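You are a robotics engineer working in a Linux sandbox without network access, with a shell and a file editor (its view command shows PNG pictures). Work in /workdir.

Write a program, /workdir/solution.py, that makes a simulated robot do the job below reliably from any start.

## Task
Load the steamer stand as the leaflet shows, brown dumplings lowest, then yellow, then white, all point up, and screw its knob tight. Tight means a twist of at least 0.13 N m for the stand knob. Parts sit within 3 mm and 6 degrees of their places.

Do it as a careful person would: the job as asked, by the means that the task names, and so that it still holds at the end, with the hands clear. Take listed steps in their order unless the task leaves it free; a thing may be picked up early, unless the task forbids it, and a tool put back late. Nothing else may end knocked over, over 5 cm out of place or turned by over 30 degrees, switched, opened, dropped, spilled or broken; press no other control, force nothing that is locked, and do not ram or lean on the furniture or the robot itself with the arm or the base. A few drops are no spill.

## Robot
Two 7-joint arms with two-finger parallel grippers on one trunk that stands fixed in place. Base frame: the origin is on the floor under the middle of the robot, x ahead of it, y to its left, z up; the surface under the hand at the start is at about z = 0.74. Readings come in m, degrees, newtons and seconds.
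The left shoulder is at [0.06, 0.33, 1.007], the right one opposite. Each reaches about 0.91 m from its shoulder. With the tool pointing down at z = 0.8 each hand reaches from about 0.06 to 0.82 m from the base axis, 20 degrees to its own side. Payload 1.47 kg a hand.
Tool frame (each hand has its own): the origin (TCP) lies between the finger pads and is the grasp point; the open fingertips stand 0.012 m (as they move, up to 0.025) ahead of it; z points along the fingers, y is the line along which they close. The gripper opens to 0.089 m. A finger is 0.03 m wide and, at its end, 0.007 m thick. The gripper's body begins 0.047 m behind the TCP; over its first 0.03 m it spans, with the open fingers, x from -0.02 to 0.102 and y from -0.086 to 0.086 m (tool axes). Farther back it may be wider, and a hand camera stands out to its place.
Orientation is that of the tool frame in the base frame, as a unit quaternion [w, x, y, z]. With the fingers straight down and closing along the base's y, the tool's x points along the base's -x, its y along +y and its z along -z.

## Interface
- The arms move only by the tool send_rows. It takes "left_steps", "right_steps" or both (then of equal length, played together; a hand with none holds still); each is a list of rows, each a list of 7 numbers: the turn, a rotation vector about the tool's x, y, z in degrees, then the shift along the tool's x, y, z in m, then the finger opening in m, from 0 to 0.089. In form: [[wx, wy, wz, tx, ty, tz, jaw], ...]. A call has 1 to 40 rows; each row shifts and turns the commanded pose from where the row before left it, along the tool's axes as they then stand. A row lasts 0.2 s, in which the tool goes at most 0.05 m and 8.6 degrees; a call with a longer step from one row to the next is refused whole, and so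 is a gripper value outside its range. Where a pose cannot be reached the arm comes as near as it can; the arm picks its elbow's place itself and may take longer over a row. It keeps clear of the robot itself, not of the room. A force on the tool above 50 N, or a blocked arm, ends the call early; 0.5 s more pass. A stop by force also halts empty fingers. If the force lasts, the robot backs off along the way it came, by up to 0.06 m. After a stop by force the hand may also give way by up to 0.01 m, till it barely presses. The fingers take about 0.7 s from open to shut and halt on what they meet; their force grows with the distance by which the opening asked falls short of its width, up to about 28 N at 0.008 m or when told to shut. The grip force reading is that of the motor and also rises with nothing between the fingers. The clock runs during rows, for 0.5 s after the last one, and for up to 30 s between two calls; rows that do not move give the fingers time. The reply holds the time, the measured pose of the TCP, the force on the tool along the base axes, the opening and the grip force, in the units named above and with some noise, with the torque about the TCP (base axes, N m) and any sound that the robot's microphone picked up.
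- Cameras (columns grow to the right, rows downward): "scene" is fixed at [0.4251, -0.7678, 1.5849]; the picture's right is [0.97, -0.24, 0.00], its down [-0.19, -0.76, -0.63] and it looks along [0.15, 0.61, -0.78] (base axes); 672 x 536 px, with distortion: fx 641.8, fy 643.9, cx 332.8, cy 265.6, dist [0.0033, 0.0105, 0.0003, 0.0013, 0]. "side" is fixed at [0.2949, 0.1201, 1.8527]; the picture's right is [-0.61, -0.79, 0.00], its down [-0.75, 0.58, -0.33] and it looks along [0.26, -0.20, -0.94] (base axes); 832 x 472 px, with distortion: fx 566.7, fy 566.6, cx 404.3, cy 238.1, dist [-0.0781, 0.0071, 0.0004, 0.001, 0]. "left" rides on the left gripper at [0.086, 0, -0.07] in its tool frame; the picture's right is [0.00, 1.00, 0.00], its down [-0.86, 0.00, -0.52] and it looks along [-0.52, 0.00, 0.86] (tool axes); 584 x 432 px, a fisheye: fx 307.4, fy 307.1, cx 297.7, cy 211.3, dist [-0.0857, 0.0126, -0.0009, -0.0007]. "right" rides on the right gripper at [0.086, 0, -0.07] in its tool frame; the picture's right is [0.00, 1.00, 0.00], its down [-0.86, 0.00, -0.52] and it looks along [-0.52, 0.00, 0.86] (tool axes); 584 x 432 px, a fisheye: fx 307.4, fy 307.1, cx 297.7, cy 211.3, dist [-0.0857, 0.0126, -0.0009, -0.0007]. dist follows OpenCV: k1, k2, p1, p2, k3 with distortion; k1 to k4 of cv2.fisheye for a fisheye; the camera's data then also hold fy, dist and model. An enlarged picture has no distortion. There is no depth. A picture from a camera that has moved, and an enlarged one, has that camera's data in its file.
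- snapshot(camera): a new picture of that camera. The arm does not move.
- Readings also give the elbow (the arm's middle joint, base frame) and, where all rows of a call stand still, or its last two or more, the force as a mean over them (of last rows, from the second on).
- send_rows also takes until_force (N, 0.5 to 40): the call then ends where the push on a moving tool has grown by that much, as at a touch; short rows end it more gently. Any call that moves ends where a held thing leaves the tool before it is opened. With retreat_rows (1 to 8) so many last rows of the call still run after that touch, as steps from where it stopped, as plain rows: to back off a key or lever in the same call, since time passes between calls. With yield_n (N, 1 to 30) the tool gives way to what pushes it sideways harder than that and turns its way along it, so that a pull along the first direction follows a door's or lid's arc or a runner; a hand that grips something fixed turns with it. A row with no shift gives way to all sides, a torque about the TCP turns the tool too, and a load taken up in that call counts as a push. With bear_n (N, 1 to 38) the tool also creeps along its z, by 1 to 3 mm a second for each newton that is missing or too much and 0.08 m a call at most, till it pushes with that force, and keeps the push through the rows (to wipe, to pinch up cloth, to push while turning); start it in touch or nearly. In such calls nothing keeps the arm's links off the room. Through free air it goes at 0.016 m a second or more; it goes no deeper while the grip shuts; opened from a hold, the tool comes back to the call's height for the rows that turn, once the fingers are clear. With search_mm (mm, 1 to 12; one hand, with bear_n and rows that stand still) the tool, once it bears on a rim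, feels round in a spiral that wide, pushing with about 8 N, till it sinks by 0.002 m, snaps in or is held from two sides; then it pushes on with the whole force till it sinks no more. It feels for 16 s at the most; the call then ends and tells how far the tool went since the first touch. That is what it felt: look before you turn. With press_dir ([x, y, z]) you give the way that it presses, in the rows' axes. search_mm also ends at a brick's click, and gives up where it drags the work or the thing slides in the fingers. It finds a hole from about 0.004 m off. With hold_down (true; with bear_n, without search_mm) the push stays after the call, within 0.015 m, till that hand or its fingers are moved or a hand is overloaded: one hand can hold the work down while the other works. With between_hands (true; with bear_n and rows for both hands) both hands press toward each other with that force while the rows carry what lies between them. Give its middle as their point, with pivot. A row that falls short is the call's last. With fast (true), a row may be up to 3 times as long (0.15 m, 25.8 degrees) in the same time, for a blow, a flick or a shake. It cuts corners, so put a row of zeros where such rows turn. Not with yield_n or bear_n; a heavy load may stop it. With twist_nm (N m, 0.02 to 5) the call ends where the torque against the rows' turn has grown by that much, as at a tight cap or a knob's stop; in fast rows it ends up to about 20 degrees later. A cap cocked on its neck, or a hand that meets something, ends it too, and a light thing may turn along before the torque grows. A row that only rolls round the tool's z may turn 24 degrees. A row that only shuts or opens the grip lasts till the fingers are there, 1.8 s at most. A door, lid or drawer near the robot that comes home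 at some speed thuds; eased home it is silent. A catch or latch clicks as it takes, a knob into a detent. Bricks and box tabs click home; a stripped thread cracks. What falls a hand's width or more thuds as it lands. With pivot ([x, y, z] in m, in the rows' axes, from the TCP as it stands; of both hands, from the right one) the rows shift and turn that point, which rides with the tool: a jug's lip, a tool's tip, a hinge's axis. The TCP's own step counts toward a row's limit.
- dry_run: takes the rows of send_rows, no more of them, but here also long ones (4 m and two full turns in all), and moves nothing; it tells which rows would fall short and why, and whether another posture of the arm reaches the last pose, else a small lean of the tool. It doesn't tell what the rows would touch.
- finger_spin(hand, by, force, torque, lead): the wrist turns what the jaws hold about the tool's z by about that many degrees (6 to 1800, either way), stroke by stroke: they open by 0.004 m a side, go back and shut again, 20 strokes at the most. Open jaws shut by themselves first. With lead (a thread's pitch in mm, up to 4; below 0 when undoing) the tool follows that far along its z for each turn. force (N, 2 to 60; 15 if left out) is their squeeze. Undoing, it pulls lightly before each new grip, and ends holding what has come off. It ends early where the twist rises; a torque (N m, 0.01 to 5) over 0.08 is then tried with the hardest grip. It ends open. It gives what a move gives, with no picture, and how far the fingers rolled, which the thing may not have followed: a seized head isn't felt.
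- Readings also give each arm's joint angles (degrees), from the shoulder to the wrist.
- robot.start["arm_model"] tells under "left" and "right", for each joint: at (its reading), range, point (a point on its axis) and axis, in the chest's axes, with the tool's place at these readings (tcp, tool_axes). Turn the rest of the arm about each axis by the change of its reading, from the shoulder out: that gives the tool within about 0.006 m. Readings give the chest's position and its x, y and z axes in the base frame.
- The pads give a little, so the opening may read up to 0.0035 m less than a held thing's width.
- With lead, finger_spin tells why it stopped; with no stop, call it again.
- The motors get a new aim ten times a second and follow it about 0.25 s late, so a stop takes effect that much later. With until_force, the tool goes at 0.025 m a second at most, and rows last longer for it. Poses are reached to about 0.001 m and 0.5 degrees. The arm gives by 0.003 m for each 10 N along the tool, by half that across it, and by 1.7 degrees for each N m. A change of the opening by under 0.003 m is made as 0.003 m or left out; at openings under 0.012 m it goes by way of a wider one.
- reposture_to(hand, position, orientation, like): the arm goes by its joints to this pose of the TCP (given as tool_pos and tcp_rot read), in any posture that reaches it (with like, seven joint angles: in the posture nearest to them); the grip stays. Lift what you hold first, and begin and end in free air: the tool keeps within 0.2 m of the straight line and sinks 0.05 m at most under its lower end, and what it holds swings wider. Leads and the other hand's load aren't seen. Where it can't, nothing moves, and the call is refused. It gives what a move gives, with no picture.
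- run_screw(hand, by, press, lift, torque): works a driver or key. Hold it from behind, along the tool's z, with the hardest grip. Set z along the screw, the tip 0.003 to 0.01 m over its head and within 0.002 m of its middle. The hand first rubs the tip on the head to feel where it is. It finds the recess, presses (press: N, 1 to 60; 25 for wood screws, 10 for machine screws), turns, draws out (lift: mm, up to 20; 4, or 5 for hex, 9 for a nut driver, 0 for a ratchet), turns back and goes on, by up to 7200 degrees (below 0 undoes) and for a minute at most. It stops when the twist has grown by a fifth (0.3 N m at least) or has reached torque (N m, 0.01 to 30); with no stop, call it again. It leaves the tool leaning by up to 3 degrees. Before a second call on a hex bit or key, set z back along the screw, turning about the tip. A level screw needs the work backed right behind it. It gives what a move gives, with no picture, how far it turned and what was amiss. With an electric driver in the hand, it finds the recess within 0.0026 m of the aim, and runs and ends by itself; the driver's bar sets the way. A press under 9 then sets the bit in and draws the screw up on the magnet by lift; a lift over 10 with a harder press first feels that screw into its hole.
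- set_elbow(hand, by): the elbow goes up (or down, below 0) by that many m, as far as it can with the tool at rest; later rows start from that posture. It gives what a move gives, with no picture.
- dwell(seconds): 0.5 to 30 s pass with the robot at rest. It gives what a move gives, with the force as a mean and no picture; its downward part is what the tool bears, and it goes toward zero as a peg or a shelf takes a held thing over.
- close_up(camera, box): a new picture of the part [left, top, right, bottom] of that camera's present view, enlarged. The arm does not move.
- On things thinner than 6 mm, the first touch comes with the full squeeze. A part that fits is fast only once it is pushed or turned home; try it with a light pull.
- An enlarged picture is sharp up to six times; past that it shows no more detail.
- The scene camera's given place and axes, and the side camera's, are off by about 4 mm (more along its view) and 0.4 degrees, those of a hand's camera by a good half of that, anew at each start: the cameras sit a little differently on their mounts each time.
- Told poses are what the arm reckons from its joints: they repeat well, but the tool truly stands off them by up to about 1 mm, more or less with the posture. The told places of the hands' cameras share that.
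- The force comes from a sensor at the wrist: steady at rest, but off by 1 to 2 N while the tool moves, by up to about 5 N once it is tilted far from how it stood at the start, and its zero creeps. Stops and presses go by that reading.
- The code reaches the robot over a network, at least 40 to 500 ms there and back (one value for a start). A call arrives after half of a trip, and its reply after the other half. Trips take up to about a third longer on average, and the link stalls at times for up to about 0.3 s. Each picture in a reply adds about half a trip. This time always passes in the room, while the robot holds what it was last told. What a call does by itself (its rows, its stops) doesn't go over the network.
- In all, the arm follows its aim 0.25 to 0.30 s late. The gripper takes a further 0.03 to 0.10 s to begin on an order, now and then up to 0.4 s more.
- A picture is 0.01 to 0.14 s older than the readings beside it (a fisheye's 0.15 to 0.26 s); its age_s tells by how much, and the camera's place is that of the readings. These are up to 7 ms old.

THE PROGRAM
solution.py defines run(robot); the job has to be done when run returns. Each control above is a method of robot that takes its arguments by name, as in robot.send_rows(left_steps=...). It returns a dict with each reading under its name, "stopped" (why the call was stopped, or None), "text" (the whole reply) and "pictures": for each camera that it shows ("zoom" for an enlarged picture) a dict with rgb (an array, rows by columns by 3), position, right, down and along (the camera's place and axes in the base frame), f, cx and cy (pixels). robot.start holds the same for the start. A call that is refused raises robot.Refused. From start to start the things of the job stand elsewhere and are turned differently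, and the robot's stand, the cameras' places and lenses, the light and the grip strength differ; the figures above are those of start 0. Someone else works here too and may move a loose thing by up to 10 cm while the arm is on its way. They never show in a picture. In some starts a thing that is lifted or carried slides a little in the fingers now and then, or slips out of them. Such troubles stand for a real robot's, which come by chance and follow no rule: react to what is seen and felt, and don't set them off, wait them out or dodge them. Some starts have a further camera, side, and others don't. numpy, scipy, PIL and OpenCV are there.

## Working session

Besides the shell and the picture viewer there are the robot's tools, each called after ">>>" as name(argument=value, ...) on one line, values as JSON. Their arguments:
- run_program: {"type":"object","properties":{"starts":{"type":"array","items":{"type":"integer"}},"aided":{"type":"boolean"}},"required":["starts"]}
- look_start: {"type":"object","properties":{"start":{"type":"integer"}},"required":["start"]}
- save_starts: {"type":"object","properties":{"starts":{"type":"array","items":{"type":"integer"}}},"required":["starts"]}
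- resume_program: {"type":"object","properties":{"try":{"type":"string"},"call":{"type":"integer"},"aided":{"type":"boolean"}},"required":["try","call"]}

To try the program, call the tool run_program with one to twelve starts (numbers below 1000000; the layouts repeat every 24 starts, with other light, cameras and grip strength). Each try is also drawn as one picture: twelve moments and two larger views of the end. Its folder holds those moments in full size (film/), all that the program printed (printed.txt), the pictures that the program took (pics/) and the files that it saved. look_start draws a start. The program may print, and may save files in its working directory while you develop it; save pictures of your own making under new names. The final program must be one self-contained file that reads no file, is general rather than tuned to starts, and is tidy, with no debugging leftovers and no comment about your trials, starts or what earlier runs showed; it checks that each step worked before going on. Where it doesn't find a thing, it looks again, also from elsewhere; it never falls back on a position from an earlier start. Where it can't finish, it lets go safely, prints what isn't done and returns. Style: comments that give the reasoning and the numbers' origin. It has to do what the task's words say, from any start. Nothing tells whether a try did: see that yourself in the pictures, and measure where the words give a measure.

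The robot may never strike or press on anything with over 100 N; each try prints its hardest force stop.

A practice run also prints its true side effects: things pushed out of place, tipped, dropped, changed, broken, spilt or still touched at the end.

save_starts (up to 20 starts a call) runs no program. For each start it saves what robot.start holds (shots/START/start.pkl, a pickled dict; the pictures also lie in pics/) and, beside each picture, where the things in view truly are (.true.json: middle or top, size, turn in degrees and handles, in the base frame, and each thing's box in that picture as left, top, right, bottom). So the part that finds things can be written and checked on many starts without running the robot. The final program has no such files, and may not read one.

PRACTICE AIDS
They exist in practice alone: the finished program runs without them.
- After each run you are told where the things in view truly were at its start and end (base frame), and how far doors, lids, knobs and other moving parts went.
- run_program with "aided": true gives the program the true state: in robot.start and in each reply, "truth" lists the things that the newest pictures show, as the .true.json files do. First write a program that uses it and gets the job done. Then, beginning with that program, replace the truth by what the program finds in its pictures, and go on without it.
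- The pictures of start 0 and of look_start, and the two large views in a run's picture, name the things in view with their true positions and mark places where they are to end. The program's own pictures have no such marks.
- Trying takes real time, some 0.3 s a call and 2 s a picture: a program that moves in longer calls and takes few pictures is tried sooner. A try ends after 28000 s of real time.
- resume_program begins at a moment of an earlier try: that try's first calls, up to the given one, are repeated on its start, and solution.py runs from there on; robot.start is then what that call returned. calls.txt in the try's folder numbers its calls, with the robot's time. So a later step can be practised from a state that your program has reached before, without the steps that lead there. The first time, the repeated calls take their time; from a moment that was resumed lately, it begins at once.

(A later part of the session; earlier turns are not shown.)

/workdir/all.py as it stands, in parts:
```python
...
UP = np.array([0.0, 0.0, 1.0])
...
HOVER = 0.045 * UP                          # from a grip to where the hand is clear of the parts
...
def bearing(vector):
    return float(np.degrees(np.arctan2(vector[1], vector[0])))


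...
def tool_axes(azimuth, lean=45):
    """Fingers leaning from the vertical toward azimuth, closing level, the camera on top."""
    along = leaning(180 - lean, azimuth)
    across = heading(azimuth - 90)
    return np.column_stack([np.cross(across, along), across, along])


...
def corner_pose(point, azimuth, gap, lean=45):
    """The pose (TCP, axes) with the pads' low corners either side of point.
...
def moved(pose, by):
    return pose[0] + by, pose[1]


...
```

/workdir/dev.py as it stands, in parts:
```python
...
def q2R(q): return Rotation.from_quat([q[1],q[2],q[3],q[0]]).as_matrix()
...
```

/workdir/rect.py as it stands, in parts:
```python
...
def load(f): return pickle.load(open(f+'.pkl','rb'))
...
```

>>> run_program(starts=[30], aided=true)

```text
start 30: the program ran to its end; ended at 358 s after 318 calls; force stops 0; side effects: none; picture: runs/036_start30/film.png
truly, at the start (base frame, m): steamer stand middle [0.608, 0.077, 0.819], turned -173.0 degrees; steamer plate middle [0.556, 0.341, 0.755], turned -91.0 degrees; brown dumpling middle [0.55, -0.08, 0.759], turned 90.0 degrees; brown dumpling middle [0.635, -0.15, 0.759], turned 130.0 degrees; brown dumpling middle [0.724, -0.103, 0.759], turned -126.0 degrees; spacer sleeve middle [0.53, -0.303, 0.755], turned 90.0 degrees; steamer plate middle [0.696, 0.417, 0.755], turned -91.0 degrees; yellow dumpling middle [0.635, -0.08, 0.759], turned 99.0 degrees; yellow dumpling middle [0.874, -0.179, 0.755], turned -111.0 degrees; yellow dumpling middle [0.55, -0.22, 0.759], turned 179.0 degrees; spacer sleeve middle [0.596, -0.303, 0.755], turned 90.0 degrees; steamer plate middle [0.692, 0.257, 0.755], turned -91.0 degrees; white dumpling middle [0.818, -0.085, 0.755],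 turned -8.0 degrees; white dumpling middle [0.55, -0.15, 0.759], turned 148.0 degrees; white dumpling middle [0.635, -0.22, 0.759], turned -172.0 degrees; spacer sleeve middle [0.662, -0.303, 0.755], turned 90.0 degrees
truly, at the end (base frame, m): steamer stand middle [0.608, 0.077, 0.819], turned -173.0 degrees; steamer plate middle [0.556, 0.341, 0.755], turned -91.0 degrees; brown dumpling middle [0.55, -0.08, 0.759], turned 90.0 degrees; brown dumpling middle [0.635, -0.15, 0.759], turned 130.0 degrees; brown dumpling middle [0.724, -0.103, 0.759], turned -126.0 degrees; spacer sleeve middle [0.53, -0.303, 0.755], turned 90.0 degrees; steamer plate middle [0.696, 0.417, 0.755], turned -91.0 degrees; yellow dumpling middle [0.635, -0.08, 0.759], turned 99.0 degrees; yellow dumpling middle [0.874, -0.179, 0.755], turned -111.0 degrees; yellow dumpling middle [0.55, -0.22, 0.759], turned 179.0 degrees; spacer sleeve middle [0.596, -0.303, 0.755], turned 90.0 degrees; steamer plate middle [0.692, 0.257, 0.755], turned -91.0 degrees; white dumpling middle [0.818, -0.085, 0.755], turned -8.0 degrees; white dumpling middle [0.55, -0.15, 0.759], turned 148.0 degrees; white dumpling middle [0.635, -0.22, 0.759], turned -172.0 degrees; spacer sleeve middle [0.662, -0.303, 0.755], turned 90.0 degrees
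{'stopped': None, 'text': 'every row is in reach', 'every row is in reach': ''}
```

```bash
cd /workdir && cat runs/036_start30/log.txt | cut -c7-200
```

```text
0 up start [-48.1 6.9 42.2 126.6 29.7 4.8 -38.6] [0.1359 0.3610 1.2929]
0 up still [-48.0 6.9 42.1 126.6 29.7 4.7 -38.6]
0 upB [-25.8 -22.6 60.6 141.8 74.4 12.2 -58.1] [0.0000 0.2500 1.2870]
0 upA [-46.3 6.7 40.7 126.5 32.3 4.6 -40.7] [0.1359 0.3600 1.2930]
0 upC [-40.0 -60.8 60.3 159.9 40.5 27.6 16.9] [-0.0970 0.1392 1.1729]
0 upA [-47.1 6.8 41.1 126.6 28.9 4.9 -37.9] [0.1350 0.3609 1.2930]
0 upD [-33.8 28.7 55.7 105.5 19.6 26.0 -63.8] [0.2230 0.3869 1.2500]
0 upA [-49.7 7.4 44.0 126.6 29.8 4.1 -39.0] [0.1361 0.3640 1.2930]
0 out start [-50.2 7.1 44.5 126.8 30.6 4.2 -39.7] [0.1350 0.3629 1.2931]
0 out still [-50.1 7.1 44.5 126.8 30.6 4.2 -39.7]
0 outB [-28.8 -24.2 62.8 141.2 75.2 14.4 -57.9] [-0.0029 0.2419 1.2841]
0 outA [-51.1 7.2 45.2 126.8 28.7 4.4 -38.3] [0.1349 0.3640 1.2929]
0 outC [-41.5 -62.3 61.5 158.8 42.6 29.4 15.9] [-0.0951 0.1311 1.1650]
0 outA [-50.6 7.0 45.0 127.2 29.4 3.5 -38.3] [0.1351 0.3630 1.2930]
0 outD [-35.1 29.5 57.3 105.4 18.3 26.5 -63.2] [0.2240 0.3910 1.2480]
0 outA [-52.4 7.0 46.7 127.1 29.1 4.1 -38.3] [0.1341 0.3630 1.2931]
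0 out2 start [-84.1 22.2 72.9 124.7 -47.0 7.1 21.6] [0.1230 0.4489 1.2731]
0 out2 still [-84.1 22.2 72.9 124.7 -46.9 7.2 21.5]
0 out2B [-110.0 16.5 132.5 143.9 -58.7 4.9 45.9] [0.0800 0.3899 1.2980]
0 out2A [-83.8 22.2 73.0 124.6 -46.1 7.5 20.8] [0.1229 0.4489 1.2729]
0 out2C [-134.2 38.8 154.9 155.5 -71.0 52.7 95.0] [-0.0260 0.4511 1.2649]
0 out2A [-86.2 26.9 76.0 123.1 -57.5 11.2 29.4] [0.1199 0.4699 1.2631]
0 out2D [-50.0 61.8 84.8 102.7 -49.5 35.9 -19.0] [0.2671 0.4958 1.1411]
0 out2A [-85.9 25.9 75.5 123.3 -56.2 10.3 28.3] [0.1210 0.4661 1.2649]
0 in start [6.9 20.2 -32.3 98.3 -124.6 -31.7 118.1] [0.2048 0.3411 1.2669]
0 in still [6.8 20.3 -32.2 98.3 -124.7 -31.7 118.2]
0 inB [28.7 -1.8000 -0.1000 118.3 -176.5 -18.3 175.6] [0.0978 0.3092 1.3019]
0 inA [1.9000 19.4 -25.8 98.0 -128.0 -30.1 120.5] [0.2029 0.3480 1.2679]
0 inC [104.4 64.9 -123.8 138.0 -119.8 -47.4 163.7] [0.0390 0.0740 1.1580]
0 inA [29.9 30.5 -65.0 101.8 -102.1 -43.6 105.1] [0.2290 0.2880 1.2481]
0 inD [23.2 53.4 -42.8 53.6 -102.3 -71.1 99.5] [0.3110 0.2610 1.1512]
0 inA [28.0 30.0 -62.6 101.0 -103.1 -43.1 105.2] [0.2299 0.2930 1.2490]
0 outneg start [118.1 -8.9 -124.4 127.6 20.4 3.0 -31.6] [0.1340 0.3761 1.2919]
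0 outneg still [118.2 -8.9 -124.5 127.6 20.2 2.9 -31.4]
0 outnegB [141.8 34.1 -111.1 140.5 83.4 23.9 -61.1] [-0.0270 0.2000 1.2599]
0 outnegA [115.1 -9.6 -121.9 127.7 13.5 3.2 -26.1] [0.1331 0.3799 1.2911]
0 outnegC [134.2 69.0 -115.7 157.8 53.0 35.0 8.1] [-0.0909 0.1069 1.1330]
0 outnegA [110.7 -10.5 -118.5 128.3 6.0 2.3 -19.7] [0.1311 0.3869 1.2902]
0 outnegD [136.2 -38.9 -111.1 106.2 -5.6 24.9 -46.8] [0.2371 0.4321 1.2229]
0 outnegA [109.2 -11.0 -117.0 128.1 4.6 3.0 -18.9] [0.1302 0.3900 1.2900]
0 set_elbow -0.0300 [-84.9 24.0 74.1 123.9 -50.6 8.8 24.3] [0.1219 0.4571 1.2689]
0 set_elbow -0.0500 [-89.7 42.6 85.6 120.4 -77.6 24.7 39.7] [0.1130 0.5311 1.2201]
0 set_elbow 0.2000 [-78.2 15.2 68.1 127.5 -19.0 3.6 0.0000] [0.1271 0.4139 1.2850]
```

```bash
cd /workdir && cat > kin.py <<'E'
import pickle,numpy as np
from scipy.spatial.transform import Rotation as Rt
np.set_printoptions(precision=2,suppress=True,linewidth=200)
st=pickle.load(open('/workdir/shots/0/start.pkl','rb'))
def fk(side,q):
    m=st['arm_model'][side]; R=np.eye(3); t=np.array(st['chest position']); ax=[];pt=[]
    for a,p,d in zip(m['axis'],m['point'],np.radians(np.subtract(q,m['at']))):
        a=np.array(a)/np.linalg.norm(a); p=np.array(p); ax.append(R@a); pt.append(R@p+t)
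        r=Rt.from_rotvec(a*d).as_matrix(); t=t+R@(p-r@p); R=R@r
    x=R@m['tcp']+t; ax=np.array(ax); pt=np.array(pt)
    J=np.vstack([np.cross(ax,x-pt).T,ax.T])
    return x,R@np.array(m['tool_axes']).T,J,pt
E
cat > t25.py <<'E'
from kin import *
rec=pickle.load(open('runs/036_start30/rec.pk','rb'))
for side,tag,q0,q1,el,dt,tcp in rec:
    if tag not in('upB','out2B','out2A','inB','out2C'): continue
    q0,q1=np.array(q0),np.array(q1); x,R,J,pt=fk(side,(q0+q1)/2); U,S,V=np.linalg.svd(J); n=V[-1]*np.sign(V[-1][2])
    print(tag,q1.round().astype(int),'null %.2f'%(n@(q1-q0)),'|dq| %.1f'%np.linalg.norm(q1-q0),n,'smin %.3f dt %.2f'%(S[-1],dt))
    if tag=='inB' and abs(q1[4])>170: break
E
python3 t25.py | awk 'NR<=24 || (NR>34&&NR<47) || NR>66'
```

```text
upB [-51   3  49 130  43   5 -49] null 0.15 |dq| 18.7 [-0.67  0.05  0.66  0.03 -0.27 -0.04  0.21] smin 0.055 dt 1.60
upB [-49  -2  51 132  53   6 -56] null -0.09 |dq| 13.6 [-0.71  0.01  0.71  0.01 -0.04 -0.01  0.03] smin 0.056 dt 1.10
upB [-46  -6  51 134  60   8 -61] null -0.41 |dq| 10.6 [-0.7  -0.04  0.69 -0.02  0.14  0.05 -0.1 ] smin 0.066 dt 1.10
upB [-42 -10  51 136  65   9 -63] null -0.69 |dq| 8.4 [-0.68 -0.1   0.65 -0.04  0.24  0.11 -0.17] smin 0.077 dt 1.00
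upB [-38 -13  51 138  69  10 -64] null -0.73 |dq| 6.8 [-0.67 -0.14  0.62 -0.04  0.29  0.16 -0.19] smin 0.086 dt 1.00
upB [-34 -15  52 140  71  11 -64] null -0.86 |dq| 5.2 [-0.65 -0.18  0.59 -0.05  0.32  0.21 -0.2 ] smin 0.091 dt 1.70
upB [-33 -18  54 141  74  12 -64] null 2.47 |dq| 5.4 [-0.64 -0.22  0.56 -0.05  0.35  0.26 -0.21] smin 0.095 dt 0.90
upB [-30 -20  56 142  74  12 -62] null -0.93 |dq| 4.5 [-0.61 -0.27  0.52 -0.05  0.38  0.3  -0.22] smin 0.097 dt 0.90
upB [-28 -22  58 142  75  13 -60] null 0.76 |dq| 4.2 [-0.59 -0.3   0.48 -0.05  0.4   0.33 -0.23] smin 0.098 dt 1.00
upB [-26 -23  61 142  74  12 -58] null -0.85 |dq| 4.0 [-0.56 -0.33  0.45 -0.06  0.43  0.35 -0.25] smin 0.098 dt 0.90
upB [-26 -23  61 142  74  12 -58] null -0.06 |dq| 0.2 [-0.55 -0.34  0.43 -0.06  0.44  0.36 -0.26] smin 0.097 dt 0.90
out2B [-89  20  80 129 -46   6  21] null -0.87 |dq| 10.4 [-0.1   0.26  0.12 -0.1  -0.74  0.18  0.56] smin 0.070 dt 1.70
out2B [-96  18  89 133 -45   5  22] null 0.70 |dq| 11.8 [-0.   -0.24  0.    0.1   0.76 -0.17 -0.58] smin 0.063 dt 0.90
out2B [-102   18   98  136  -47    4   24] null 0.47 |dq| 12.0 [-0.12 -0.22  0.13  0.1   0.74 -0.16 -0.57] smin 0.062 dt 1.00
out2B [-107   18  105  139  -49    4   27] null 0.11 |dq| 9.7 [-0.22 -0.2   0.24  0.1   0.72 -0.16 -0.55] smin 0.065 dt 0.80
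out2B [-110   18  112  141  -51    4   30] null -0.06 |dq| 8.4 [-0.29 -0.19  0.31  0.1   0.68 -0.16 -0.53] smin 0.070 dt 0.90
out2B [-113   18  118  142  -54    4   34] null -0.37 |dq| 8.4 [-0.36 -0.18  0.36  0.1   0.65 -0.16 -0.5 ] smin 0.077 dt 0.90
out2B [-113   18  123  144  -56    4   37] null -0.53 |dq| 6.4 [-0.41 -0.17  0.41  0.1   0.61 -0.17 -0.47] smin 0.082 dt 1.00
out2B [-113   18  127  144  -57    4   40] null -0.68 |dq| 5.2 [-0.45 -0.16  0.45  0.09  0.58 -0.17 -0.44] smin 0.084 dt 1.10
out2B [-112   18  130  144  -58    5   43] null -0.71 |dq| 4.4 [-0.49 -0.15  0.48  0.09  0.55 -0.17 -0.42] smin 0.084 dt 0.90
out2B [-110   17  133  144  -59    5   46] null -0.88 |dq| 4.7 [-0.52 -0.14  0.51  0.08  0.52 -0.17 -0.39] smin 0.082 dt 0.80
out2B [-110   16  132  144  -59    5   46] null -0.03 |dq| 0.5 [-0.54 -0.14  0.52  0.08  0.5  -0.17 -0.38] smin 0.081 dt 0.90
out2A [-111   18  129  144  -59    5   44] null -0.95 |dq| 4.8 [-0.52 -0.15  0.5   0.08  0.52 -0.17 -0.39] smin 0.083 dt 0.90
out2A [-113   18  126  144  -56    5   39] null 3.12 |dq| 5.9 [-0.48 -0.16  0.47  0.09  0.55 -0.18 -0.42] smin 0.085 dt 0.90
out2C [-127   10  115  137  -57    4   47] null -0.50 |dq| 49.0 [-0.31 -0.21  0.31  0.1   0.68 -0.16 -0.52] smin 0.044 dt 1.10
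out2C [-138   17  130  140  -72   13   66] null 0.54 |dq| 32.6 [-0.6  -0.19  0.55  0.06  0.41 -0.2  -0.29] smin 0.083 dt 0.90
out2C [-140   24  138  145  -77   24   76] null -1.39 |dq| 19.4 [-0.66 -0.22  0.56  0.04  0.3  -0.28 -0.16] smin 0.112 dt 0.90
out2C [-142   29  146  150  -76   32   83] null 1.10 |dq| 15.4 [-0.67 -0.22  0.55  0.03  0.27 -0.33 -0.12] smin 0.126 dt 1.00
out2C [-139   35  151  153  -74   42   89] null -4.38 |dq| 14.9 [-0.67 -0.21  0.54  0.03  0.26 -0.37 -0.12] smin 0.136 dt 1.00
out2C [-134   39  155  156  -71   53   95] null -6.12 |dq| 14.9 [-0.67 -0.19  0.52  0.03  0.27 -0.4  -0.14] smin 0.143 dt 0.90
out2C [-134   39  155  156  -71   53   95] null 0.08 |dq| 0.3 [-0.67 -0.18  0.51  0.03  0.27 -0.41 -0.14] smin 0.145 dt 0.90
out2A [-134   36  147  153  -76   46   90] null -1.32 |dq| 13.5 [-0.66 -0.21  0.51  0.03  0.27 -0.41 -0.13] smin 0.143 dt 1.00
out2A [-134   32  140  149  -79   37   84] null 1.40 |dq| 13.9 [-0.66 -0.26  0.5   0.03  0.26 -0.41 -0.11] smin 0.137 dt 0.90
out2A [-132   27  131  145  -80   28   78] null -1.24 |dq| 15.6 [-0.65 -0.3   0.5   0.02  0.27 -0.4  -0.1 ] smin 0.128 dt 0.90
out2A [-128   21  122  140  -76   18   68] null 1.50 |dq| 19.5 [-0.63 -0.33  0.49  0.03  0.31 -0.37 -0.14] smin 0.116 dt 1.00
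out2A [-118   15  107  136  -67    9   55] null -0.06 |dq| 27.0 [-0.55 -0.33  0.45  0.06  0.45 -0.33 -0.26] smin 0.089 dt 0.90
inB [  34   -2  -18  119 -162  -19  157] null 0.74 |dq| 16.2 [-0.71  0.    0.69  0.01  0.09 -0.   -0.09] smin 0.040 dt 1.00
inB [  34   -2  -12  119 -169  -19  166] null 0.96 |dq| 13.1 [-0.71  0.    0.67  0.01  0.14 -0.   -0.15] smin 0.040 dt 0.90
inB [  29   -2    0  118 -176  -18  176] null 9.42 |dq| 17.4 [-0.71  0.    0.67  0.    0.14 -0.   -0.15] smin 0.041 dt 1.40
```

```bash
cd /workdir && cat >> kin.py <<'E'
def step_to(side,q,a,b,damp=.01):
    """a,b poses; returns joint path"""
    spin=Rt.from_matrix(b[1]@a[1].T).as_rotvec(); d=np.r_[b[0]-a[0],spin]; n=int(max(np.linalg.norm(d[:3])/.005,np.linalg.norm(spin)/.02))+1; Q=[]
    for k in range(n):
        J=fk(side,q)[2]; q=q+np.degrees(J.T@np.linalg.solve(J@J.T+damp**2*np.eye(6),d/n)); Q.append(q)
    return np.array(Q)
def path(side,q,poses):
    Q=[np.array([q],float)]
    for a,b in zip(poses,poses[1:]): Q.append(step_to(side,Q[-1][-1],a,b,.002))
    return np.vstack(Q)
E
cat > t26.py <<'E'
from dev import *
from kin import fk,path
rec=pickle.load(open('runs/036_start30/rec.pk','rb'))
A=(np.array([.66,.42,.99]),tool_axes(-2)); P=dict(A=A,B=(np.array([.50,.08,.99]),tool_axes(-30)),C=(np.array([.45,.3,.99]),tool_axes(30)),D=(np.array([.68,.1,.99]),tool_axes(-60)))
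from itertools import groupby
for tag,g in groupby(rec,lambda r:r[1]):
    g=list(g)
    if tag[-1]!='A': print(tag,np.round(g[-1][3]),path('left',g[0][2],[A,P[tag[-1]]])[-1].round())
d=pickle.load(open('runs/034_start30/v057_fetch.pkl','rb')); p0=(d['tcp'],d['R'])
g=corner_pose(np.array([.6983,.417,.7575]),-2.3,.0156); up=moved(g,.171*UP)
Q=path('left',d['read']['left_joint angles'],[p0,moved(g,HOVER),g,up,(np.array([.4943,.0824,.9113]),q2R([0.092,0.908,-0.237,0.332]))]); print(Q[-90::8].round(),Q[-1].round(),up[0],bearing(q2R([0.092,0.908,-0.237,0.332])[:,1])+90)
E
python3 t26.py; sed -n 120,131p runs/034_start30/log.txt | cut -c1-200;  grep -B3 -A2 'MISHAP' runs/034_start28/log.txt | cut -c1-220 | head -60
```

```text
upB [-26. -23.  61. 142.  74.  12. -58.] [-26. -23.  61. 142.  73.  13. -56.]
upC [-40. -61.  60. 160.  40.  28.  17.] [-40. -60.  60. 160.  38.  27.  19.]
upD [-34.  29.  56. 106.  20.  26. -64.] [-32.  27.  53. 106.  22.  27. -65.]
outB [-29. -24.  63. 141.  75.  14. -58.] [-28. -25.  62. 142.  76.  14. -59.]
outC [-42. -62.  62. 159.  43.  29.  16.] [-41. -62.  61. 160.  42.  28.  16.]
outD [-35.  30.  57. 105.  18.  26. -63.] [-34.  28.  56. 106.  21.  26. -64.]
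out2B [-110.   16.  132.  144.  -59.    5.   46.] [-112.   16.  134.  144.  -59.    5.   45.]
out2C [-134.   39.  155.  156.  -71.   53.   95.] [-140.   37.  160.  156.  -69.   50.   93.]
out2D [-50.  62.  85. 103. -50.  36. -19.] [-50.  62.  85. 103. -50.  36. -18.]
inB [  29.   -2.   -0.  118. -176.  -18.  176.] [  34.   -2.   -5.  119. -179.  -18.  178.]
inC [ 104.   65. -124.  138. -120.  -47.  164.] [ 126.   36. -118.  131. -176.  -29.  222.]
inD [  23.   53.  -43.   54. -102.  -71.  100.] [  24.   53.  -44.   56. -101.  -71.   98.]
outnegB [ 142.   34. -111.  140.   83.   24.  -61.] [ 143.   33. -112.  141.   85.   23.  -63.]
outnegC [ 134.   69. -116.  158.   53.   35.    8.] [ 135.   68. -116.  158.   52.   33.    9.]
outnegD [ 136.  -39. -111.  106.   -6.   25.  -47.] [ 135.  -39. -111.  107.   -7.   24.  -46.]
[[ -39.   23.   32.  125.    3.   -8.  -20.]
 [ -44.   18.   37.  124.    4.   -3.  -19.]
 [ -48.   15.   43.  128.    6.   -2.  -20.]
 [ -53.   12.   51.  133.    8.   -4.  -21.]
 [ -60.   10.   62.  137.   10.   -5.  -22.]
 [ -68.    8.   74.  141.   11.   -6.  -22.]
 [ -78.    7.   88.  144.   12.   -7.  -22.]
 [ -89.    6.  103.  147.   13.   -7.  -20.]
 [-100.    5.  118.  149.   14.   -8.  -19.]
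 [-111.    5.  134.  150.   16.   -9.  -19.]
 [-121.    4.  151.  151.   21.   -9.  -20.]
 [-134.    3.  170.  151.   29.   -9.  -24.]] [-136.    2.  173.  151.   31.   -9.  -25.] [0.69 0.42 0.96] -29.461402563683293
258 427s v53 near seated yellow True [0.5670] [0.1676 0.8773 0.6985 0.9510] 3.8
258 427s v53 placed <yellow [0.6069 0.1116 0.8005] s0.57 tilt0.5> [0.0002 -0.0004 0.0000] | truth yellow dumpling [-0.0, -1.3, 0.2] tilt 0
258 427s v53 fetch <sleeve [0.5956 -0.3036 0.7440] s0.48 tilt0.0> 0.0000 right 2.8 45
261 433s v54 near fetch sleeve True [0.6837] [-0.0594 -0.0181 0.2577 1.9893] 0.0000
261 433s v54 examine <sleeve [0.5960 -0.3039 0.7440] s0.68 tilt0.0> | truth spacer sleeve [0.0, -0.9, 0.0] tilt 0
264 439s v54 lowered [0.0006 -0.0012 0.0000] [0.4000 -0.6000 -1.2000]
265 440s v54 gripped [0.0006 -0.0011 0.0003] 0.0161 27.5
269 445s v55 near see_load sleeve True [0.3569] [-0.0515 0.2639 1.0744 1.9666] 0.0000
269 445s v55 load 0.0161 27.7 <sleeve [0.5887 0.0589 0.9146] s1.00 tilt0.3> <sleeve [0.5898 0.0572 0.9146] s0.36 tilt0.3> | truth spacer sleeve [1.8, -0.8, -0.4] tilt 0
270 445s v56 rod [0.0003 -0.0003 0.1590] 0.3360
272 448s v56 over [0.0000 0.0003 -0.0083] [-0.2950 -0.4327 0.0178]
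273 453s v56 seat -0.0007 [1.2000 -1.1000 -0.2000] 0.0161
140 230s v29 placed <brown [0.6467 0.1136 0.7565] s0.60 tilt0.9> [0.0005 0.0009 0.0000] | truth brown dumpling [-0.3, -1.1, 0.2] tilt 0
141 230s v30 near seated brown True [0.4084] [0.5154 0.3475 0.3827 0.5707] 3.9
141 230s v30 placed <brown [0.6041 0.1648 0.7565] s0.41 tilt1.3> [-0.0005 0.0021 0.0000] | truth brown dumpling [-0.2, -1.1, 0.2] tilt 0
141 230s v30 MISHAP a brown dumpling has been disturbed
181 282s v40 survey [0.6132 0.1275 0.7400] [[p [0.5384 0.4178] 1.0000] [p [0.6774 0.4954] 1.0000] [s [0.4612 -0.2545] 0.6637] [s [0.5270 -0.2561] 0.5343] [s [0.5929 -0.2576] 0.5216] [k [0.8265 -0.2250] 0.5103] [b [0.5816
188 315s v41 stack [0.6111 0.1259 0.7400] -140.2
--
225 371s v50 gripped [-0.0005 -0.0002 0.0006] 0.0159 27.6
230 378s v50 STOPPED stopped in row 11 (left hand): the force on the tool passed its limit at 74 N (the reading s are from after the stop); the commanded pose is now the measured one
230 378s v50 SLID plate [1.0, 9.0, 4.0] tilt 5 at [0.5068 0.1922 0.9242] 0.0152 27.8
230 378s v50 MISHAP the left hand did not get through (stopped in row 11 (left hand): the force on the tool pa
232 380s v50 STOPPED stopped in row 1 (left hand): the force on the tool passed its limit at 62 N (the readings  are from after the stop); the commanded pose is now the measured one
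232 380s v50 SLID plate [-1.0, -0.0, 0.0] tilt 9 at [0.4883 0.2627 0.8830] 0.0159 28.2
232 380s v50 MISHAP the left hand did not get through (stopped in row 1 (left hand): the force on the tool pas
257 416s v54 MISHAP the right hand did not get through (out of reach)
296 456s v64 survey [0.6133 0.1269 0.7400] [[p [0.5384 0.4187] 1.0000] [p [0.6772 0.4954] 1.0000] [s [0.4610 -0.2545] 0.6465] [s [0.5271 -0.2562] 0.5363] [k [0.8265 -0.2251] 0.5053] [y [0.4828 -0.1730] 0.7104] [y [0.5728
296 456s v64 fetch <plate [0.6772 0.4954 0.7440] s1.00 tilt0.0 cup119.2> 0.2059 left 15.0 45
--
335 536s v69 gripped [-0.0004 -0.0007 -0.0007] 0.0289 8.0
336 537s v69 STOPPED stopped in row 2 (right hand): the held thing left the tool; the commanded pose is now the  measured one
336 537s v69 SLID yellow [-0.0, 0.0, -12.0] tilt 0 at [0.5668 -0.0376 0.7846] 0.0289 0.1000
336 537s v69 MISHAP the right hand did not get through (stopped in row 2 (right hand): the held thing left the
360 KEY heard thud, thud 
376 581s v79 survey [0.6147 0.1275 0.7400] [[p [0.5385 0.4189] 1.0000] [s [0.4610 -0.2544] 0.6356] [s [0.5270 -0.2561] 0.5521] [k [0.8265 -0.2251] 0.5206] [y [0.4828 -0.1730] 0.7113] [y [0.7543 -0.0558] 0.5197] [y [0.707
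--
427 692s v88 near fetch yellow False [0.0000] [0.2972 0.9852 0.6307 0.9433] 0.0000
427 692s v88 examine None
436 702s v91 pose None None 3
436 702s v91 MISHAP the yellow dumpling is not where it was seen
475 748s v101 survey [0.6143 0.1271 0.7400] [[p [0.5387 0.4187] 1.0000] [s [0.4614 -0.2543] 0.6361] [s [0.5272 -0.2562] 0.5429] [k [0.8265 -0.2251] 0.5068] [y [0.7072 -0.5328] 0.1839] [w [0.5680 -0.1750] 0.7117] [w [0.69
475 748s v101 fetch <yellow [0.7072 -0.5328 0.7400] s0.18 tilt0.0> 0.0000 right -17.4 45
482 778s v102 near fetch yellow False [0.0000] [0.1671 0.9355 1.4382 1.6143] 0.0000
482 778s v102 examine None
491 789s v105 pose None None 3
491 789s v105 MISHAP the yellow dumpling is not where it was seen
530 833s v115 survey [0.6144 0.1271 0.7400] [[p [0.5383 0.4185] 1.0000] [s [0.4607 -0.2542] 0.6293] [s [0.5270 -0.2561] 0.5311] [k [0.8265 -0.2250] 0.5144] [w [0.5678 -0.1748] 0.7043] [w [0.6931 -0.0854] 0.6565] [w [0.48
530 833s v115 MISHAP no yellow dumpling is in sight and in reach
570 896s v125 survey [0.6145 0.1274 0.7400] [[p [0.5384 0.4188] 1.0000] [s [0.4611 -0.2543] 0.6337] [s [0.5271 -0.2562] 0.5476] [k [0.8265 -0.2252] 0.5046] [y [0.7073 -0.5331] 0.1872] [w [0.5678 -0.1752] 0.7117] [w [0.69
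570 896s v125 fetch <yellow [0.7073 -0.5331 0.7400] s0.19 tilt0.0> 0.3186 right -27.4 45
577 926s v126 near fetch yellow True [0.2021] [0.3403 0.8996 0.8162 1.5137] 2.0
577 926s v126 examine <yellow [0.7125 -0.5445 0.7402] s0.20 tilt15.8>
586 937s v129 pose None None 3
586 937s v129 MISHAP the yellow dumpling is not where it was seen
625 982s v139 survey [0.6147 0.1272 0.7400] [[p [0.5387 0.4185] 1.0000] [s [0.4611 -0.2543] 0.6468] [s [0.5272 -0.2561] 0.5499] [k [0.8265 -0.2251] 0.5156] [y [0.7069 -0.5326] 0.1826] [w [0.5679 -0.1751] 0.7145] [w [0.69
625 982s v139 fetch <yellow [0.7069 -0.5326 0.7400] s0.18 tilt0.0> 0.1961 right 2.6 45
632 1012s v140 near fetch yellow False [0.0000] [0.3317 0.7523 0.7362 0.7826] 1.3774
632 1012s v140 examine None
641 1022s v143 pose None None 3
641 1022s v143 MISHAP the yellow dumpling is not where it was seen
680 1067s v153 survey [0.6147 0.1273 0.7400] [[p [0.5390 0.4179] 1.0000] [s [0.4611 -0.2544] 0.6415] [s [0.5271 -0.2561] 0.5646] [k [0.8266 -0.2251] 0.5038] [y [0.7071 -0.5328] 0.1807] [w [0.5679 -0.1750] 0.7086] [w [0.6
680 1067s v153 fetch <yellow [0.7071 -0.5328 0.7400] s0.18 tilt0.0> 0.1923 right -27.4 45
687 1098s v154 near fetch yellow False [0.0000] [0.3428 0.9066 0.8232 1.5571] 1.6567
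687 1098s v154 examine None
696 1109s v157 pose None None 3
696 1109s v157 MISHAP the yellow dumpling is not where it was seen
735 1153s v167 survey [0.6147 0.1273 0.7400] [[p [0.5386 0.4187] 1.0000] [s [0.4613 -0.2545] 0.6502] [s [0.5272 -0.2561] 0.5414] [k [0.8265 -0.2251] 0.5154] [y [0.7076 -0.5332] 0.1740] [w [0.5680 -0.1751] 0.7200] [w [0.6
735 1153s v167 fetch <yellow [0.7076 -0.5332 0.7400] s0.17 tilt0.0> 0.5539 right -7.4 45
742 1184s v168 near fetch yellow True [0.2130] [0.3373 0.7850 0.7303 0.7757] 1.8145
742 1184s v168 examine <yellow [0.7050 -0.5214 0.7401] s0.21 tilt11.6>
751 1194s v171 pose None None 3
```

```bash
cd /workdir && grep -h -B2 -A1 'left the tool; the commanded' runs/033*/log.txt runs/034*/log.txt | grep -v MISHAP | cut -c1-150; echo; grep -h gripped runs/033*/log.txt runs/034*/log.txt | awk '$(NF-1)>0.025 && $NF<25{printf "%s/%s ",$(NF-1),$NF}'; echo; grep -h -B8 'been disturbed' runs/034_start2[58]/log.txt | cut -c1-170
```

```text
298 542s v62 lowered [-0.0009 -0.0002 -0.0002] [0.6000 0.3000 -0.5000]
299 543s v62 gripped [-0.0011 -0.0001 0.0000] 0.0283 10.7
300 544s v62 STOPPED stopped in row 1 (right hand): the held thing left the tool; the commanded pose is now the  measured one
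300 544s v62 SLID yellow [-2.0, 2.0, -11.0] tilt 8 at [0.4822 -0.3673 0.7858] 0.0300 0.0000
--
109 194s v24 examine <brown [0.4882 -0.0316 0.7440] s0.70 tilt0.3> | truth brown dumpling [0.1, -0.6, 0.7] tilt 0
111 199s v24 lowered [0.0003 -0.0006 -0.0002] [0.9000 0.1000 0.2000]
112 200s v24 STOPPED stopped in row 1 (right hand): the held thing left the tool; the commanded pose is now the  measured one
112 200s v24 gripped [-0.0002 -0.0009 0.0005] 0.0296 1.6000
--
364 600s v76 examine <yellow [0.7557 -0.0555 0.7400] s0.79 tilt0.2> | truth yellow dumpling [-0.4, -1.5, 0.7] tilt 0
366 605s v76 lowered [0.0009 -0.0000 0.0006] [0.3000 -1.1000 0.5000]
367 606s v76 STOPPED stopped in row 1 (right hand): the held thing left the tool; the commanded pose is now the  measured one
367 606s v76 gripped [0.0008 -0.0000 0.0007] 0.0303 2.4
--
408 673s v85 lowered [0.0007 -0.0002 -0.0001] [0.0000 -0.2000 0.1000]
409 674s v85 gripped [0.0007 -0.0002 0.0000] 0.0300 1.1000
410 675s v85 STOPPED stopped in row 3 (right hand): the held thing left the tool; the commanded pose is now the  measured one
410 675s v85 SLID white [-0.0, 0.0, -43.0] tilt 0 at [0.6430 -0.0668 0.8155] 0.0292 0.1000
--
465 769s v97 load 0.0300 1.8000 <white [0.5560 0.0034 0.8896] s1.00 tilt0.2> <white [0.5557 0.0021 0.8896] s0.41 tilt0.5> | truth white dumpling [-0.4
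466 769s v98 stack [0.6278 0.0513 0.7400] -145.8
468 776s v98 STOPPED stopped in row 11 (right hand): the held thing left the tool; the commanded pose is now th e measured one
468 776s v98 SLID white [0.0, 0.0, -10.0] tilt 0 at [0.5912 0.0275 0.8834] 0.0292 0.1000
--
334 535s v69 lowered [-0.0003 -0.0009 -0.0009] [0.6000 -0.6000 1.0000]
335 536s v69 gripped [-0.0004 -0.0007 -0.0007] 0.0289 8.0
336 537s v69 STOPPED stopped in row 2 (right hand): the held thing left the tool; the commanded pose is now the  measured one
336 537s v69 SLID yellow [-0.0, 0.0, -12.0] tilt 0 at [0.5668 -0.0376 0.7846] 0.0289 0.1000
--
101 163s v19 lowered [-0.0006 -0.0002 -0.0001] [0.0000 -0.3000 -0.2000]
102 164s v19 gripped [-0.0007 -0.0001 0.0000] 0.0288 8.1
103 164s v19 STOPPED stopped in row 2 (right hand): the held thing left the tool; the commanded pose is now the  measured one
103 164s v19 SLID brown [-0.0, -0.0, -27.0] tilt 0 at [0.5689 -0.1164 0.8001] 0.0288 0.1000
--
175 287s v34 lowered [0.0003 -0.0004 0.0005] [0.2000 -0.4000 -0.2000]
176 288s v34 gripped [0.0002 -0.0005 0.0007] 0.0283 14.5
177 288s v34 STOPPED stopped in row 2 (right hand): the held thing left the tool; the commanded pose is now the  measured one
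177 288s v34 SLID brown [-0.0, -0.0, -19.0] tilt 0 at [0.4833 -0.0546 0.7929] 0.0288 0.0000

0.0300/1.6000 0.0296/2.4 0.0296/2.5 0.0296/2.2 0.0293/2.0 0.0283/10.7 0.0296/1.7000 0.0300/1.8000 0.0296/2.4 0.0296/1.6000 0.0296/2.6 0.0296/1.7000 0.0296/1.7000 0.0296/2.7 0.0296/1.6000 0.0300/1.7000 0.0292/2.4 0.0300/2.1 0.0292/1.7000 0.0296/1.8000 0.0299/1.9000 0.0296/2.0 0.0299/1.9000 0.0296/2.0 0.0299/1.1000 0.0299/2.3 0.0299/1.8000 0.0296/1.7000 0.0299/2.0 0.0296/1.3000 0.0296/1.9000 0.0296/1.6000 0.0296/2.3 0.0296/1.7000 0.0296/1.8000 0.0303/2.4 0.0300/1.5000 0.0296/2.2 0.0296/1.4000 0.0296/1.2000 0.0296/1.2000 0.0296/1.4000 0.0296/1.7000 0.0296/1.6000 0.0292/1.2000 0.0300/1.6000 0.0292/2.2 0.0300/1.9000 0.0300/1.8000 0.0296/1.9000 0.0300/1.1000 0.0300/1.2000 0.0296/1.2000 0.0296/1.9000 0.0300/1.7000 0.0289/8.0 0.0296/1.2000 0.0296/1.9000 0.0297/2.2 0.0288/8.1 0.0297/1.9000 0.0283/14.5 0.0297/1.7000 0.0300/1.6000 0.0297/1.8000 0.0297/1.2000 0.0297/1.6000 0.0297/1.5000 0.0291/1.9000 0.0295/2.0 0.0295/1.9000 0.0288/2.8 0.0295/1.8000 0.0295/2.0 0.0293/3.0 0.0295/2.1 0.0295/2.0 0.0288/2.0 
133 225s v26 placed <brown [0.5941 0.0304 0.7565] s0.39 tilt0.3> [-0.0015 0.0008 0.0000] | truth brown dumpling [-0.8, -0.5, 0.2] tilt 0
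137 230s v27 stack [0.6272 0.0512 0.7400] -146.4
138 230s v28 near seated brown True [0.4478] [0.3566 0.2498 0.3129 0.4407] 3.2
138 230s v28 placed <brown [0.5941 0.0312 0.7565] s0.45 tilt0.4> [-0.0018 0.0007 0.0000] | truth brown dumpling [-1.0, 0.2, 0.2] tilt 0
139 230s v29 near seated brown True [0.6383] [0.4158 0.2758 0.4621 0.6853] 4.2
139 230s v29 placed <brown [0.6606 0.0332 0.7565] s0.64 tilt0.3> [-0.0001 -0.0013 0.0000] | truth brown dumpling [-0.4, 1.2, 0.2] tilt 0
140 230s v30 near seated brown True [0.3723] [0.3996 0.2571 0.3474 0.4770] 4.3
140 230s v30 placed <brown [0.6253 0.0903 0.7565] s0.37 tilt6.7> [0.0005 0.0016 0.0000] | truth brown dumpling [0.3, 1.7, 0.2] tilt 0
140 230s v30 MISHAP a brown dumpling has been disturbed
--
134 225s v26 placed <brown [0.5820 0.1019 0.7565] s0.49 tilt0.6> [-0.0003 -0.0004 0.0000] | truth brown dumpling [-0.2, -1.0, 0.2] tilt 0
138 230s v27 stack [0.6110 0.1257 0.7400] -140.2
139 230s v28 near seated brown True [0.4550] [0.5222 0.3577 0.3254 0.5126] 3.8
139 230s v28 placed <brown [0.5840 0.1054 0.7566] s0.45 tilt8.7> [0.0018 0.0037 0.0001] | truth brown dumpling [0.7, 0.4, 0.1] tilt 0
140 230s v29 near seated brown True [0.6032] [0.5097 0.3446 0.4565 0.6535] 4.2
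140 230s v29 placed <brown [0.6467 0.1136 0.7565] s0.60 tilt0.9> [0.0005 0.0009 0.0000] | truth brown dumpling [-0.3, -1.1, 0.2] tilt 0
141 230s v30 near seated brown True [0.4084] [0.5154 0.3475 0.3827 0.5707] 3.9
141 230s v30 placed <brown [0.6041 0.1648 0.7565] s0.41 tilt1.3> [-0.0005 0.0021 0.0000] | truth brown dumpling [-0.2, -1.1, 0.2] tilt 0
141 230s v30 MISHAP a brown dumpling has been disturbed
```

```bash
cd /workdir; ls -t exp | head -30; for r in 020_start33 021_start33 022_start26 023_start26 024_start26 025_start26; do echo "=== $r"; awk '/^def run\(robot\):/{c++; buf=""} {buf=buf"\n"$0} END{print buf}' runs/$r/solution.py | grep -n 'send\|grip\|for \|mode' | cut -c1-210 | head -12; done
```

```text
k1.py
log.py
s3.py
m1.py
s2.py
s1.py
g2.py
g3.py
g1.py
c1.py
e10.py
e9.py
e8.py
e7.py
e6.py
e5.py
e4.py
e3.py
e2.py
=== 020_start33
6:    a.grip(0.027); p('grip'); print(a.reply['text'][-900:])
7:    for k in range(3): a.send([[0,0,0,0,0,0,a.jaw]]*2); p('still')
8:    for k in range(4):
9:        a.grip(0.044); p('open'); a.grip(0.027); p('grip')
=== 021_start33
6:        for k in range(2): a.send([[0,0,0,0,0,0,a.jaw]]*2); r.append((a.gap,a.squeeze))
8:    for w in (.032,.031,.030,.0295,.029,.0285,.028,.0275):
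9:        a.grip(w); p('from44'); a.grip(0.044)
10:    for w in (.029,.028,.027):
11:        a.grip(w+.003); a.grip(w); p('step3'); a.grip(0.044)
12:    a.grip(.036); a.grip(.027); p('from36'); a.grip(.044)
13:    a.grip(.027); p('from44'); a.grip(.044)
=== 022_start26
4:    for arm in job.arms:
7:    def mode(k):
10:    for g0 in (.089,.08,.07,.06,.05):
12:        for n in range(3):
13:            a.grip(g0); a.send([row(.028,1e-3)]); r.append((a.gap,a.squeeze))
16:    ds=[t for c in COLOURS for t in tr if t['name']==c+' dumpling']
17:    for k,t in enumerate(ds):
19:        pose=job.grip_pose(Part('brown',foot),az,45)
21:        g0,rows=mode(k); a.jaw=g0 if g0>.04 else .044
24:        for n in range(12):
25:            a.grip(g0); t0=a.reply['time_s']; a.send(rows); r.append('%.1f/%.1f/%.1f'%(a.gap*1e3,a.squeeze,a.reply['time_s']-t0))
26:        _F.write('mode %d %s %s\n'%(k,names[k],' '.join(r)))
=== 023_start26
6:    for n in range(240):
8:        r=robot.send_rows(left_steps=[row(j)],right_steps=[row(j)])
9:        for h in('left','right'):
12:    print([o for o in out if abs(o[0]-o[1])>.001 or o[2]>.5])
=== 024_start26
4:    for arm in job.arms:
10:        pose=job.grip_pose(Part(kind,foot),az,45)
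15:    goto([t for t in tr if 'sleeve' in t['name']][1],'sleeve')
16:    for w in (16,15.5,15,14.5,14,13,11):
18:        for n in range(2):
19:            a.grip(.026); t0=_C[1]; a.grip(w*MM); r.append(rd(t0)); a.send([row(a.jaw)]*2); r.append(rd(t0))
21:    a.grip(.03)
22:    ds=[t for c in COLOURS for t in tr if t['name']==c+' dumpling']
23:    for k,t in enumerate(ds):
26:        for n in range(10):
27:            a.grip(.044); t0=_C[1]; a.grip(w*MM); r.append(rd(t0))
30:                for m in range(3): a.note(robot.send_rows(left_steps=[row(job.left.jaw)])); r.append('L'+rd(t0))
=== 025_start26
4:    for arm in job.arms:
9:        robot.snapshot(camera='right'); T=[t for t in _TR[0] if 'dumpling' in t['name']]
11:    ds=[t for c in COLOURS for t in tr if t['name']==c+' dumpling']
13:    for k,t in enumerate(ds):
15:        for rep in range(2):
17:            pose=job.grip_pose(Part('brown',foot),az,45)
31:            for n in range(16):
32:                a.grip(g0*MM); t0=_C[1]; a.grip(w*MM); r.append(rd(t0))
34:            for n in range(5):
35:                a.move(moved(pose,.02*UP)); a.grip(w*MM); a.move(pose,step=.004); r.append(rd(_C[1])+' fz%.1f'%a.force[2])
36:                if n<4: a.grip(.036)
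40:        a.move(pose,step=.01); a.grip(.044)
```

```bash
cd /workdir && cat exp/g1.py | cut -c1-400; grep -h '^mode' runs/022_start26/log.txt | cut -c1-250; head -30 runs/021_start33/printed.txt | cut -c1-200; head -20 runs/024_start26/printed.txt runs/024_start26/log.txt | cut -c1-330
```

```text
def run(robot):
    robot=_Spy(robot); a=Arm(robot,'right')
    def p(t):
        r=[(a.gap,a.squeeze)]
        for k in range(2): a.send([[0,0,0,0,0,0,a.jaw]]*2); r.append((a.gap,a.squeeze))
        _log(t,a.jaw,r)
    for w in (.032,.031,.030,.0295,.029,.0285,.028,.0275):
        a.grip(w); p('from44'); a.grip(0.044)
    for w in (.029,.028,.027):
        a.grip(w+.003); a.grip(w); p('step3'); a.grip(0.044)
    a.grip(.036); a.grip(.027); p('from36'); a.grip(.044)
    a.grip(.027); p('from44'); a.grip(.044)
mode 0 brown0 27.3/10.4/1.1 27.9/2.2/1.2 27.5/2.3/1.2 27.5/2.4/1.1 27.5/2.4/1.4 27.5/3.8/1.2 27.5/2.2/1.7 26.0/19.5/1.2 27.9/3.0/1.2 27.5/2.8/1.3 28.4/4.0/1.8 27.9/1.9/1.2
mode 1 brown1 29.3/2.3/1.2 29.7/2.2/1.8 28.8/2.5/1.3 29.7/2.0/1.1 28.8/3.3/1.2 29.7/2.2/1.2 28.8/2.6/1.4 29.7/1.9/1.1 28.8/3.0/1.3 29.7/1.9/1.2 29.3/3.5/1.2 29.7/2.1/1.2
mode 2 brown2 28.4/0.1/1.6 28.4/0.1/1.5 28.4/0.1/1.6 28.4/0.0/1.6 28.4/0.0/1.5 28.4/0.1/1.5 28.4/0.0/1.7 28.4/0.0/1.7 28.4/0.0/1.7 28.4/0.1/1.6 28.4/0.0/1.5 28.4/0.0/1.6
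mode 3 yellow0 29.3/3.8/1.8 28.8/2.4/1.2 29.9/0.0/1.8 28.4/1.1/1.1 26.0/19.5/1.1 28.4/1.7/1.2 27.9/0.8/1.7 28.4/0.9/1.1 28.4/0.6/1.7 28.4/0.6/1.1 27.9/1.3/1.7 28.4/0.9/1.2
mode 4 yellow1 28.8/1.8/1.9 28.4/2.2/1.2 27.9/2.1/1.3 28.8/1.9/1.1 27.9/3.6/1.1 28.8/1.9/1.1 28.4/2.1/1.1 27.9/2.8/1.4 28.8/1.7/1.4 28.4/2.8/1.2 27.9/2.7/1.4 28.8/2.0/1.3
mode 5 yellow2 28.4/3.6/1.8 28.8/2.9/1.7 28.4/3.6/2.2 28.8/2.6/2.0 29.7/4.3/2.3 28.4/3.5/1.7 28.8/2.3/1.8 28.4/3.3/1.8 28.4/3.3/1.7 28.8/3.1/2.2 28.4/2.5/1.8 28.8/2.2/2.3
mode 6 white0 28.8/2.0/1.8 28.8/2.3/1.7 28.4/2.6/2.0 27.9/3.7/1.8 28.8/2.1/1.8 28.8/2.8/1.7 28.8/2.2/1.8 28.4/3.2/2.0 28.4/2.5/1.8 28.4/2.9/1.7 28.4/3.3/1.8 28.8/2.0/1.8
mode 7 white1 28.8/2.3/1.2 28.4/2.3/1.2 28.4/2.3/1.4 28.4/3.2/0.9 28.4/2.1/1.4 28.4/2.7/1.4 29.3/3.4/1.8 28.8/2.1/1.2 28.8/2.9/1.2 29.3/3.5/1.7 28.8/2.6/1.2 29.3/3.8/1.8
mode 8 white2 29.9/0.7/1.2 30.4/0.6/1.2 30.8/0.4/1.1 29.9/1.3/1.2 30.4/1.0/1.1 30.8/1.0/1.2 29.9/0.9/1.6 30.4/0.4/1.2 30.4/0.6/1.6 30.8/0.4/1.1 29.9/1.1/1.1 30.4/0.6/1.1
==> runs/024_start26/printed.txt <==

==> runs/024_start26/log.txt <==
sleeve 16 16.1/0.8/1.2 16.1/0.4/2.4 16.1/1.1/1.2 16.1/0.1/2.4
sleeve 15.5 16.1/2.0/1.2 16.1/1.9/2.3 16.1/0.7/1.1 16.1/0.3/2.2
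sleeve 15 16.1/2.3/1.2 16.1/2.2/2.4 16.1/2.7/1.2 16.1/2.1/2.3
sleeve 14.5 16.1/17.2/1.3 16.1/16.8/2.5 16.1/17.0/1.3 16.1/16.7/2.5
sleeve 14 16.1/17.4/1.2 16.1/16.8/2.3 16.1/17.2/1.3 16.1/17.0/2.5
sleeve 13 16.1/17.7/1.4 16.1/17.7/2.6 16.1/17.6/1.4 16.1/17.4/2.6
sleeve 11 16.1/17.7/1.6 16.1/17.4/2.8 16.1/18.0/1.2 16.1/17.5/2.4
57 83s v0 STOPPED stopped in row 1 (right hand): the held thing left the tool; the commanded pose is now the  measured one
ask 27 27.5/4.9/1.2 27.9/4.2/1.4 28.8/6.0/1.9 28.4/3.4/1.1 28.4/2.9/1.1 28.4/3.3/1.1 27.9/4.5/1.1 27.9/2.4/1.9 27.9/3.5/1.2 27.9/4.2/1.2
88 124s v0 STOPPED stopped in row 1 (right hand): the held thing left the tool; the commanded pose is now the  measured one
95 132s v0 STOPPED stopped in row 1 (right hand): the held thing left the tool; the commanded pose is now the  measured one
ask 27 27.5/4.3/1.1 27.9/3.0/1.1 27.9/3.0/1.1 27.9/2.3/1.2 27.9/3.2/1.2 27.5/2.3/1.2 28.4/4.6/1.7 27.5/2.8/1.2 27.5/2.9/1.4 27.3/8.1/1.2 EVENT L28.4/4.4/1.9 L27.9/2.6/2.9 L27.9/1.6/3.8 D27.9/2.4/5.5 R27.9/1.8/6.7
ask 27 27.9/2.9/1.1 27.9/2.9/1.1 27.9/3.2/1.1 27.9/2.7/1.2 28.4/3.4/1.1 27.9/3.0/1.2 27.9/1.9/1.2 27.9/3.0/1.1 27.9/3.2/1.1 27.9/2.6/1.2
ask 26 26.0/0.1/1.1 26.0/0.0/1.1 26.0/0.1/1.4 26.0/0.1/1.2 26.0/0.1/1.1 26.0/0.0/1.4 26.0/0.1/1.4 26.0/0.1/1.2 26.0/0.1/1.2 26.0/0.1/1.2
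153 213s v0 STOPPED stopped in row 1 (right hand): the held thing left the tool; the commanded pose is now the  measured one
ask 25 26.8/5.3/1.9 26.0/8.4/1.2 EVENT L26.0/3.0/2.7 L26.0/1.9/3.6 L26.0/2.5/4.6 D26.0/2.2/6.4 R26.0/2.6/7.6
168 235s v0 STOPPED stopped in row 1 (right hand): the held thing left the tool; the commanded pose is now the  measured one
178 248s v0 STOPPED stopped in row 1 (right hand): the held thing left the tool; the commanded pose is now the  measured one
ask 26 27.5/4.8/1.1 26.8/6.0/1.3 26.4/6.5/1.1 27.3/3.7/1.8 26.8/2.2/1.1 26.4/2.8/1.4 26.4/3.1/1.3 26.4/3.3/1.2 27.5/3.7/1.8 26.8/2.7/1.2
195 273s v0 STOPPED stopped in row 1 (right hand): the held thing left the tool; the commanded pose is now the  measured one
```

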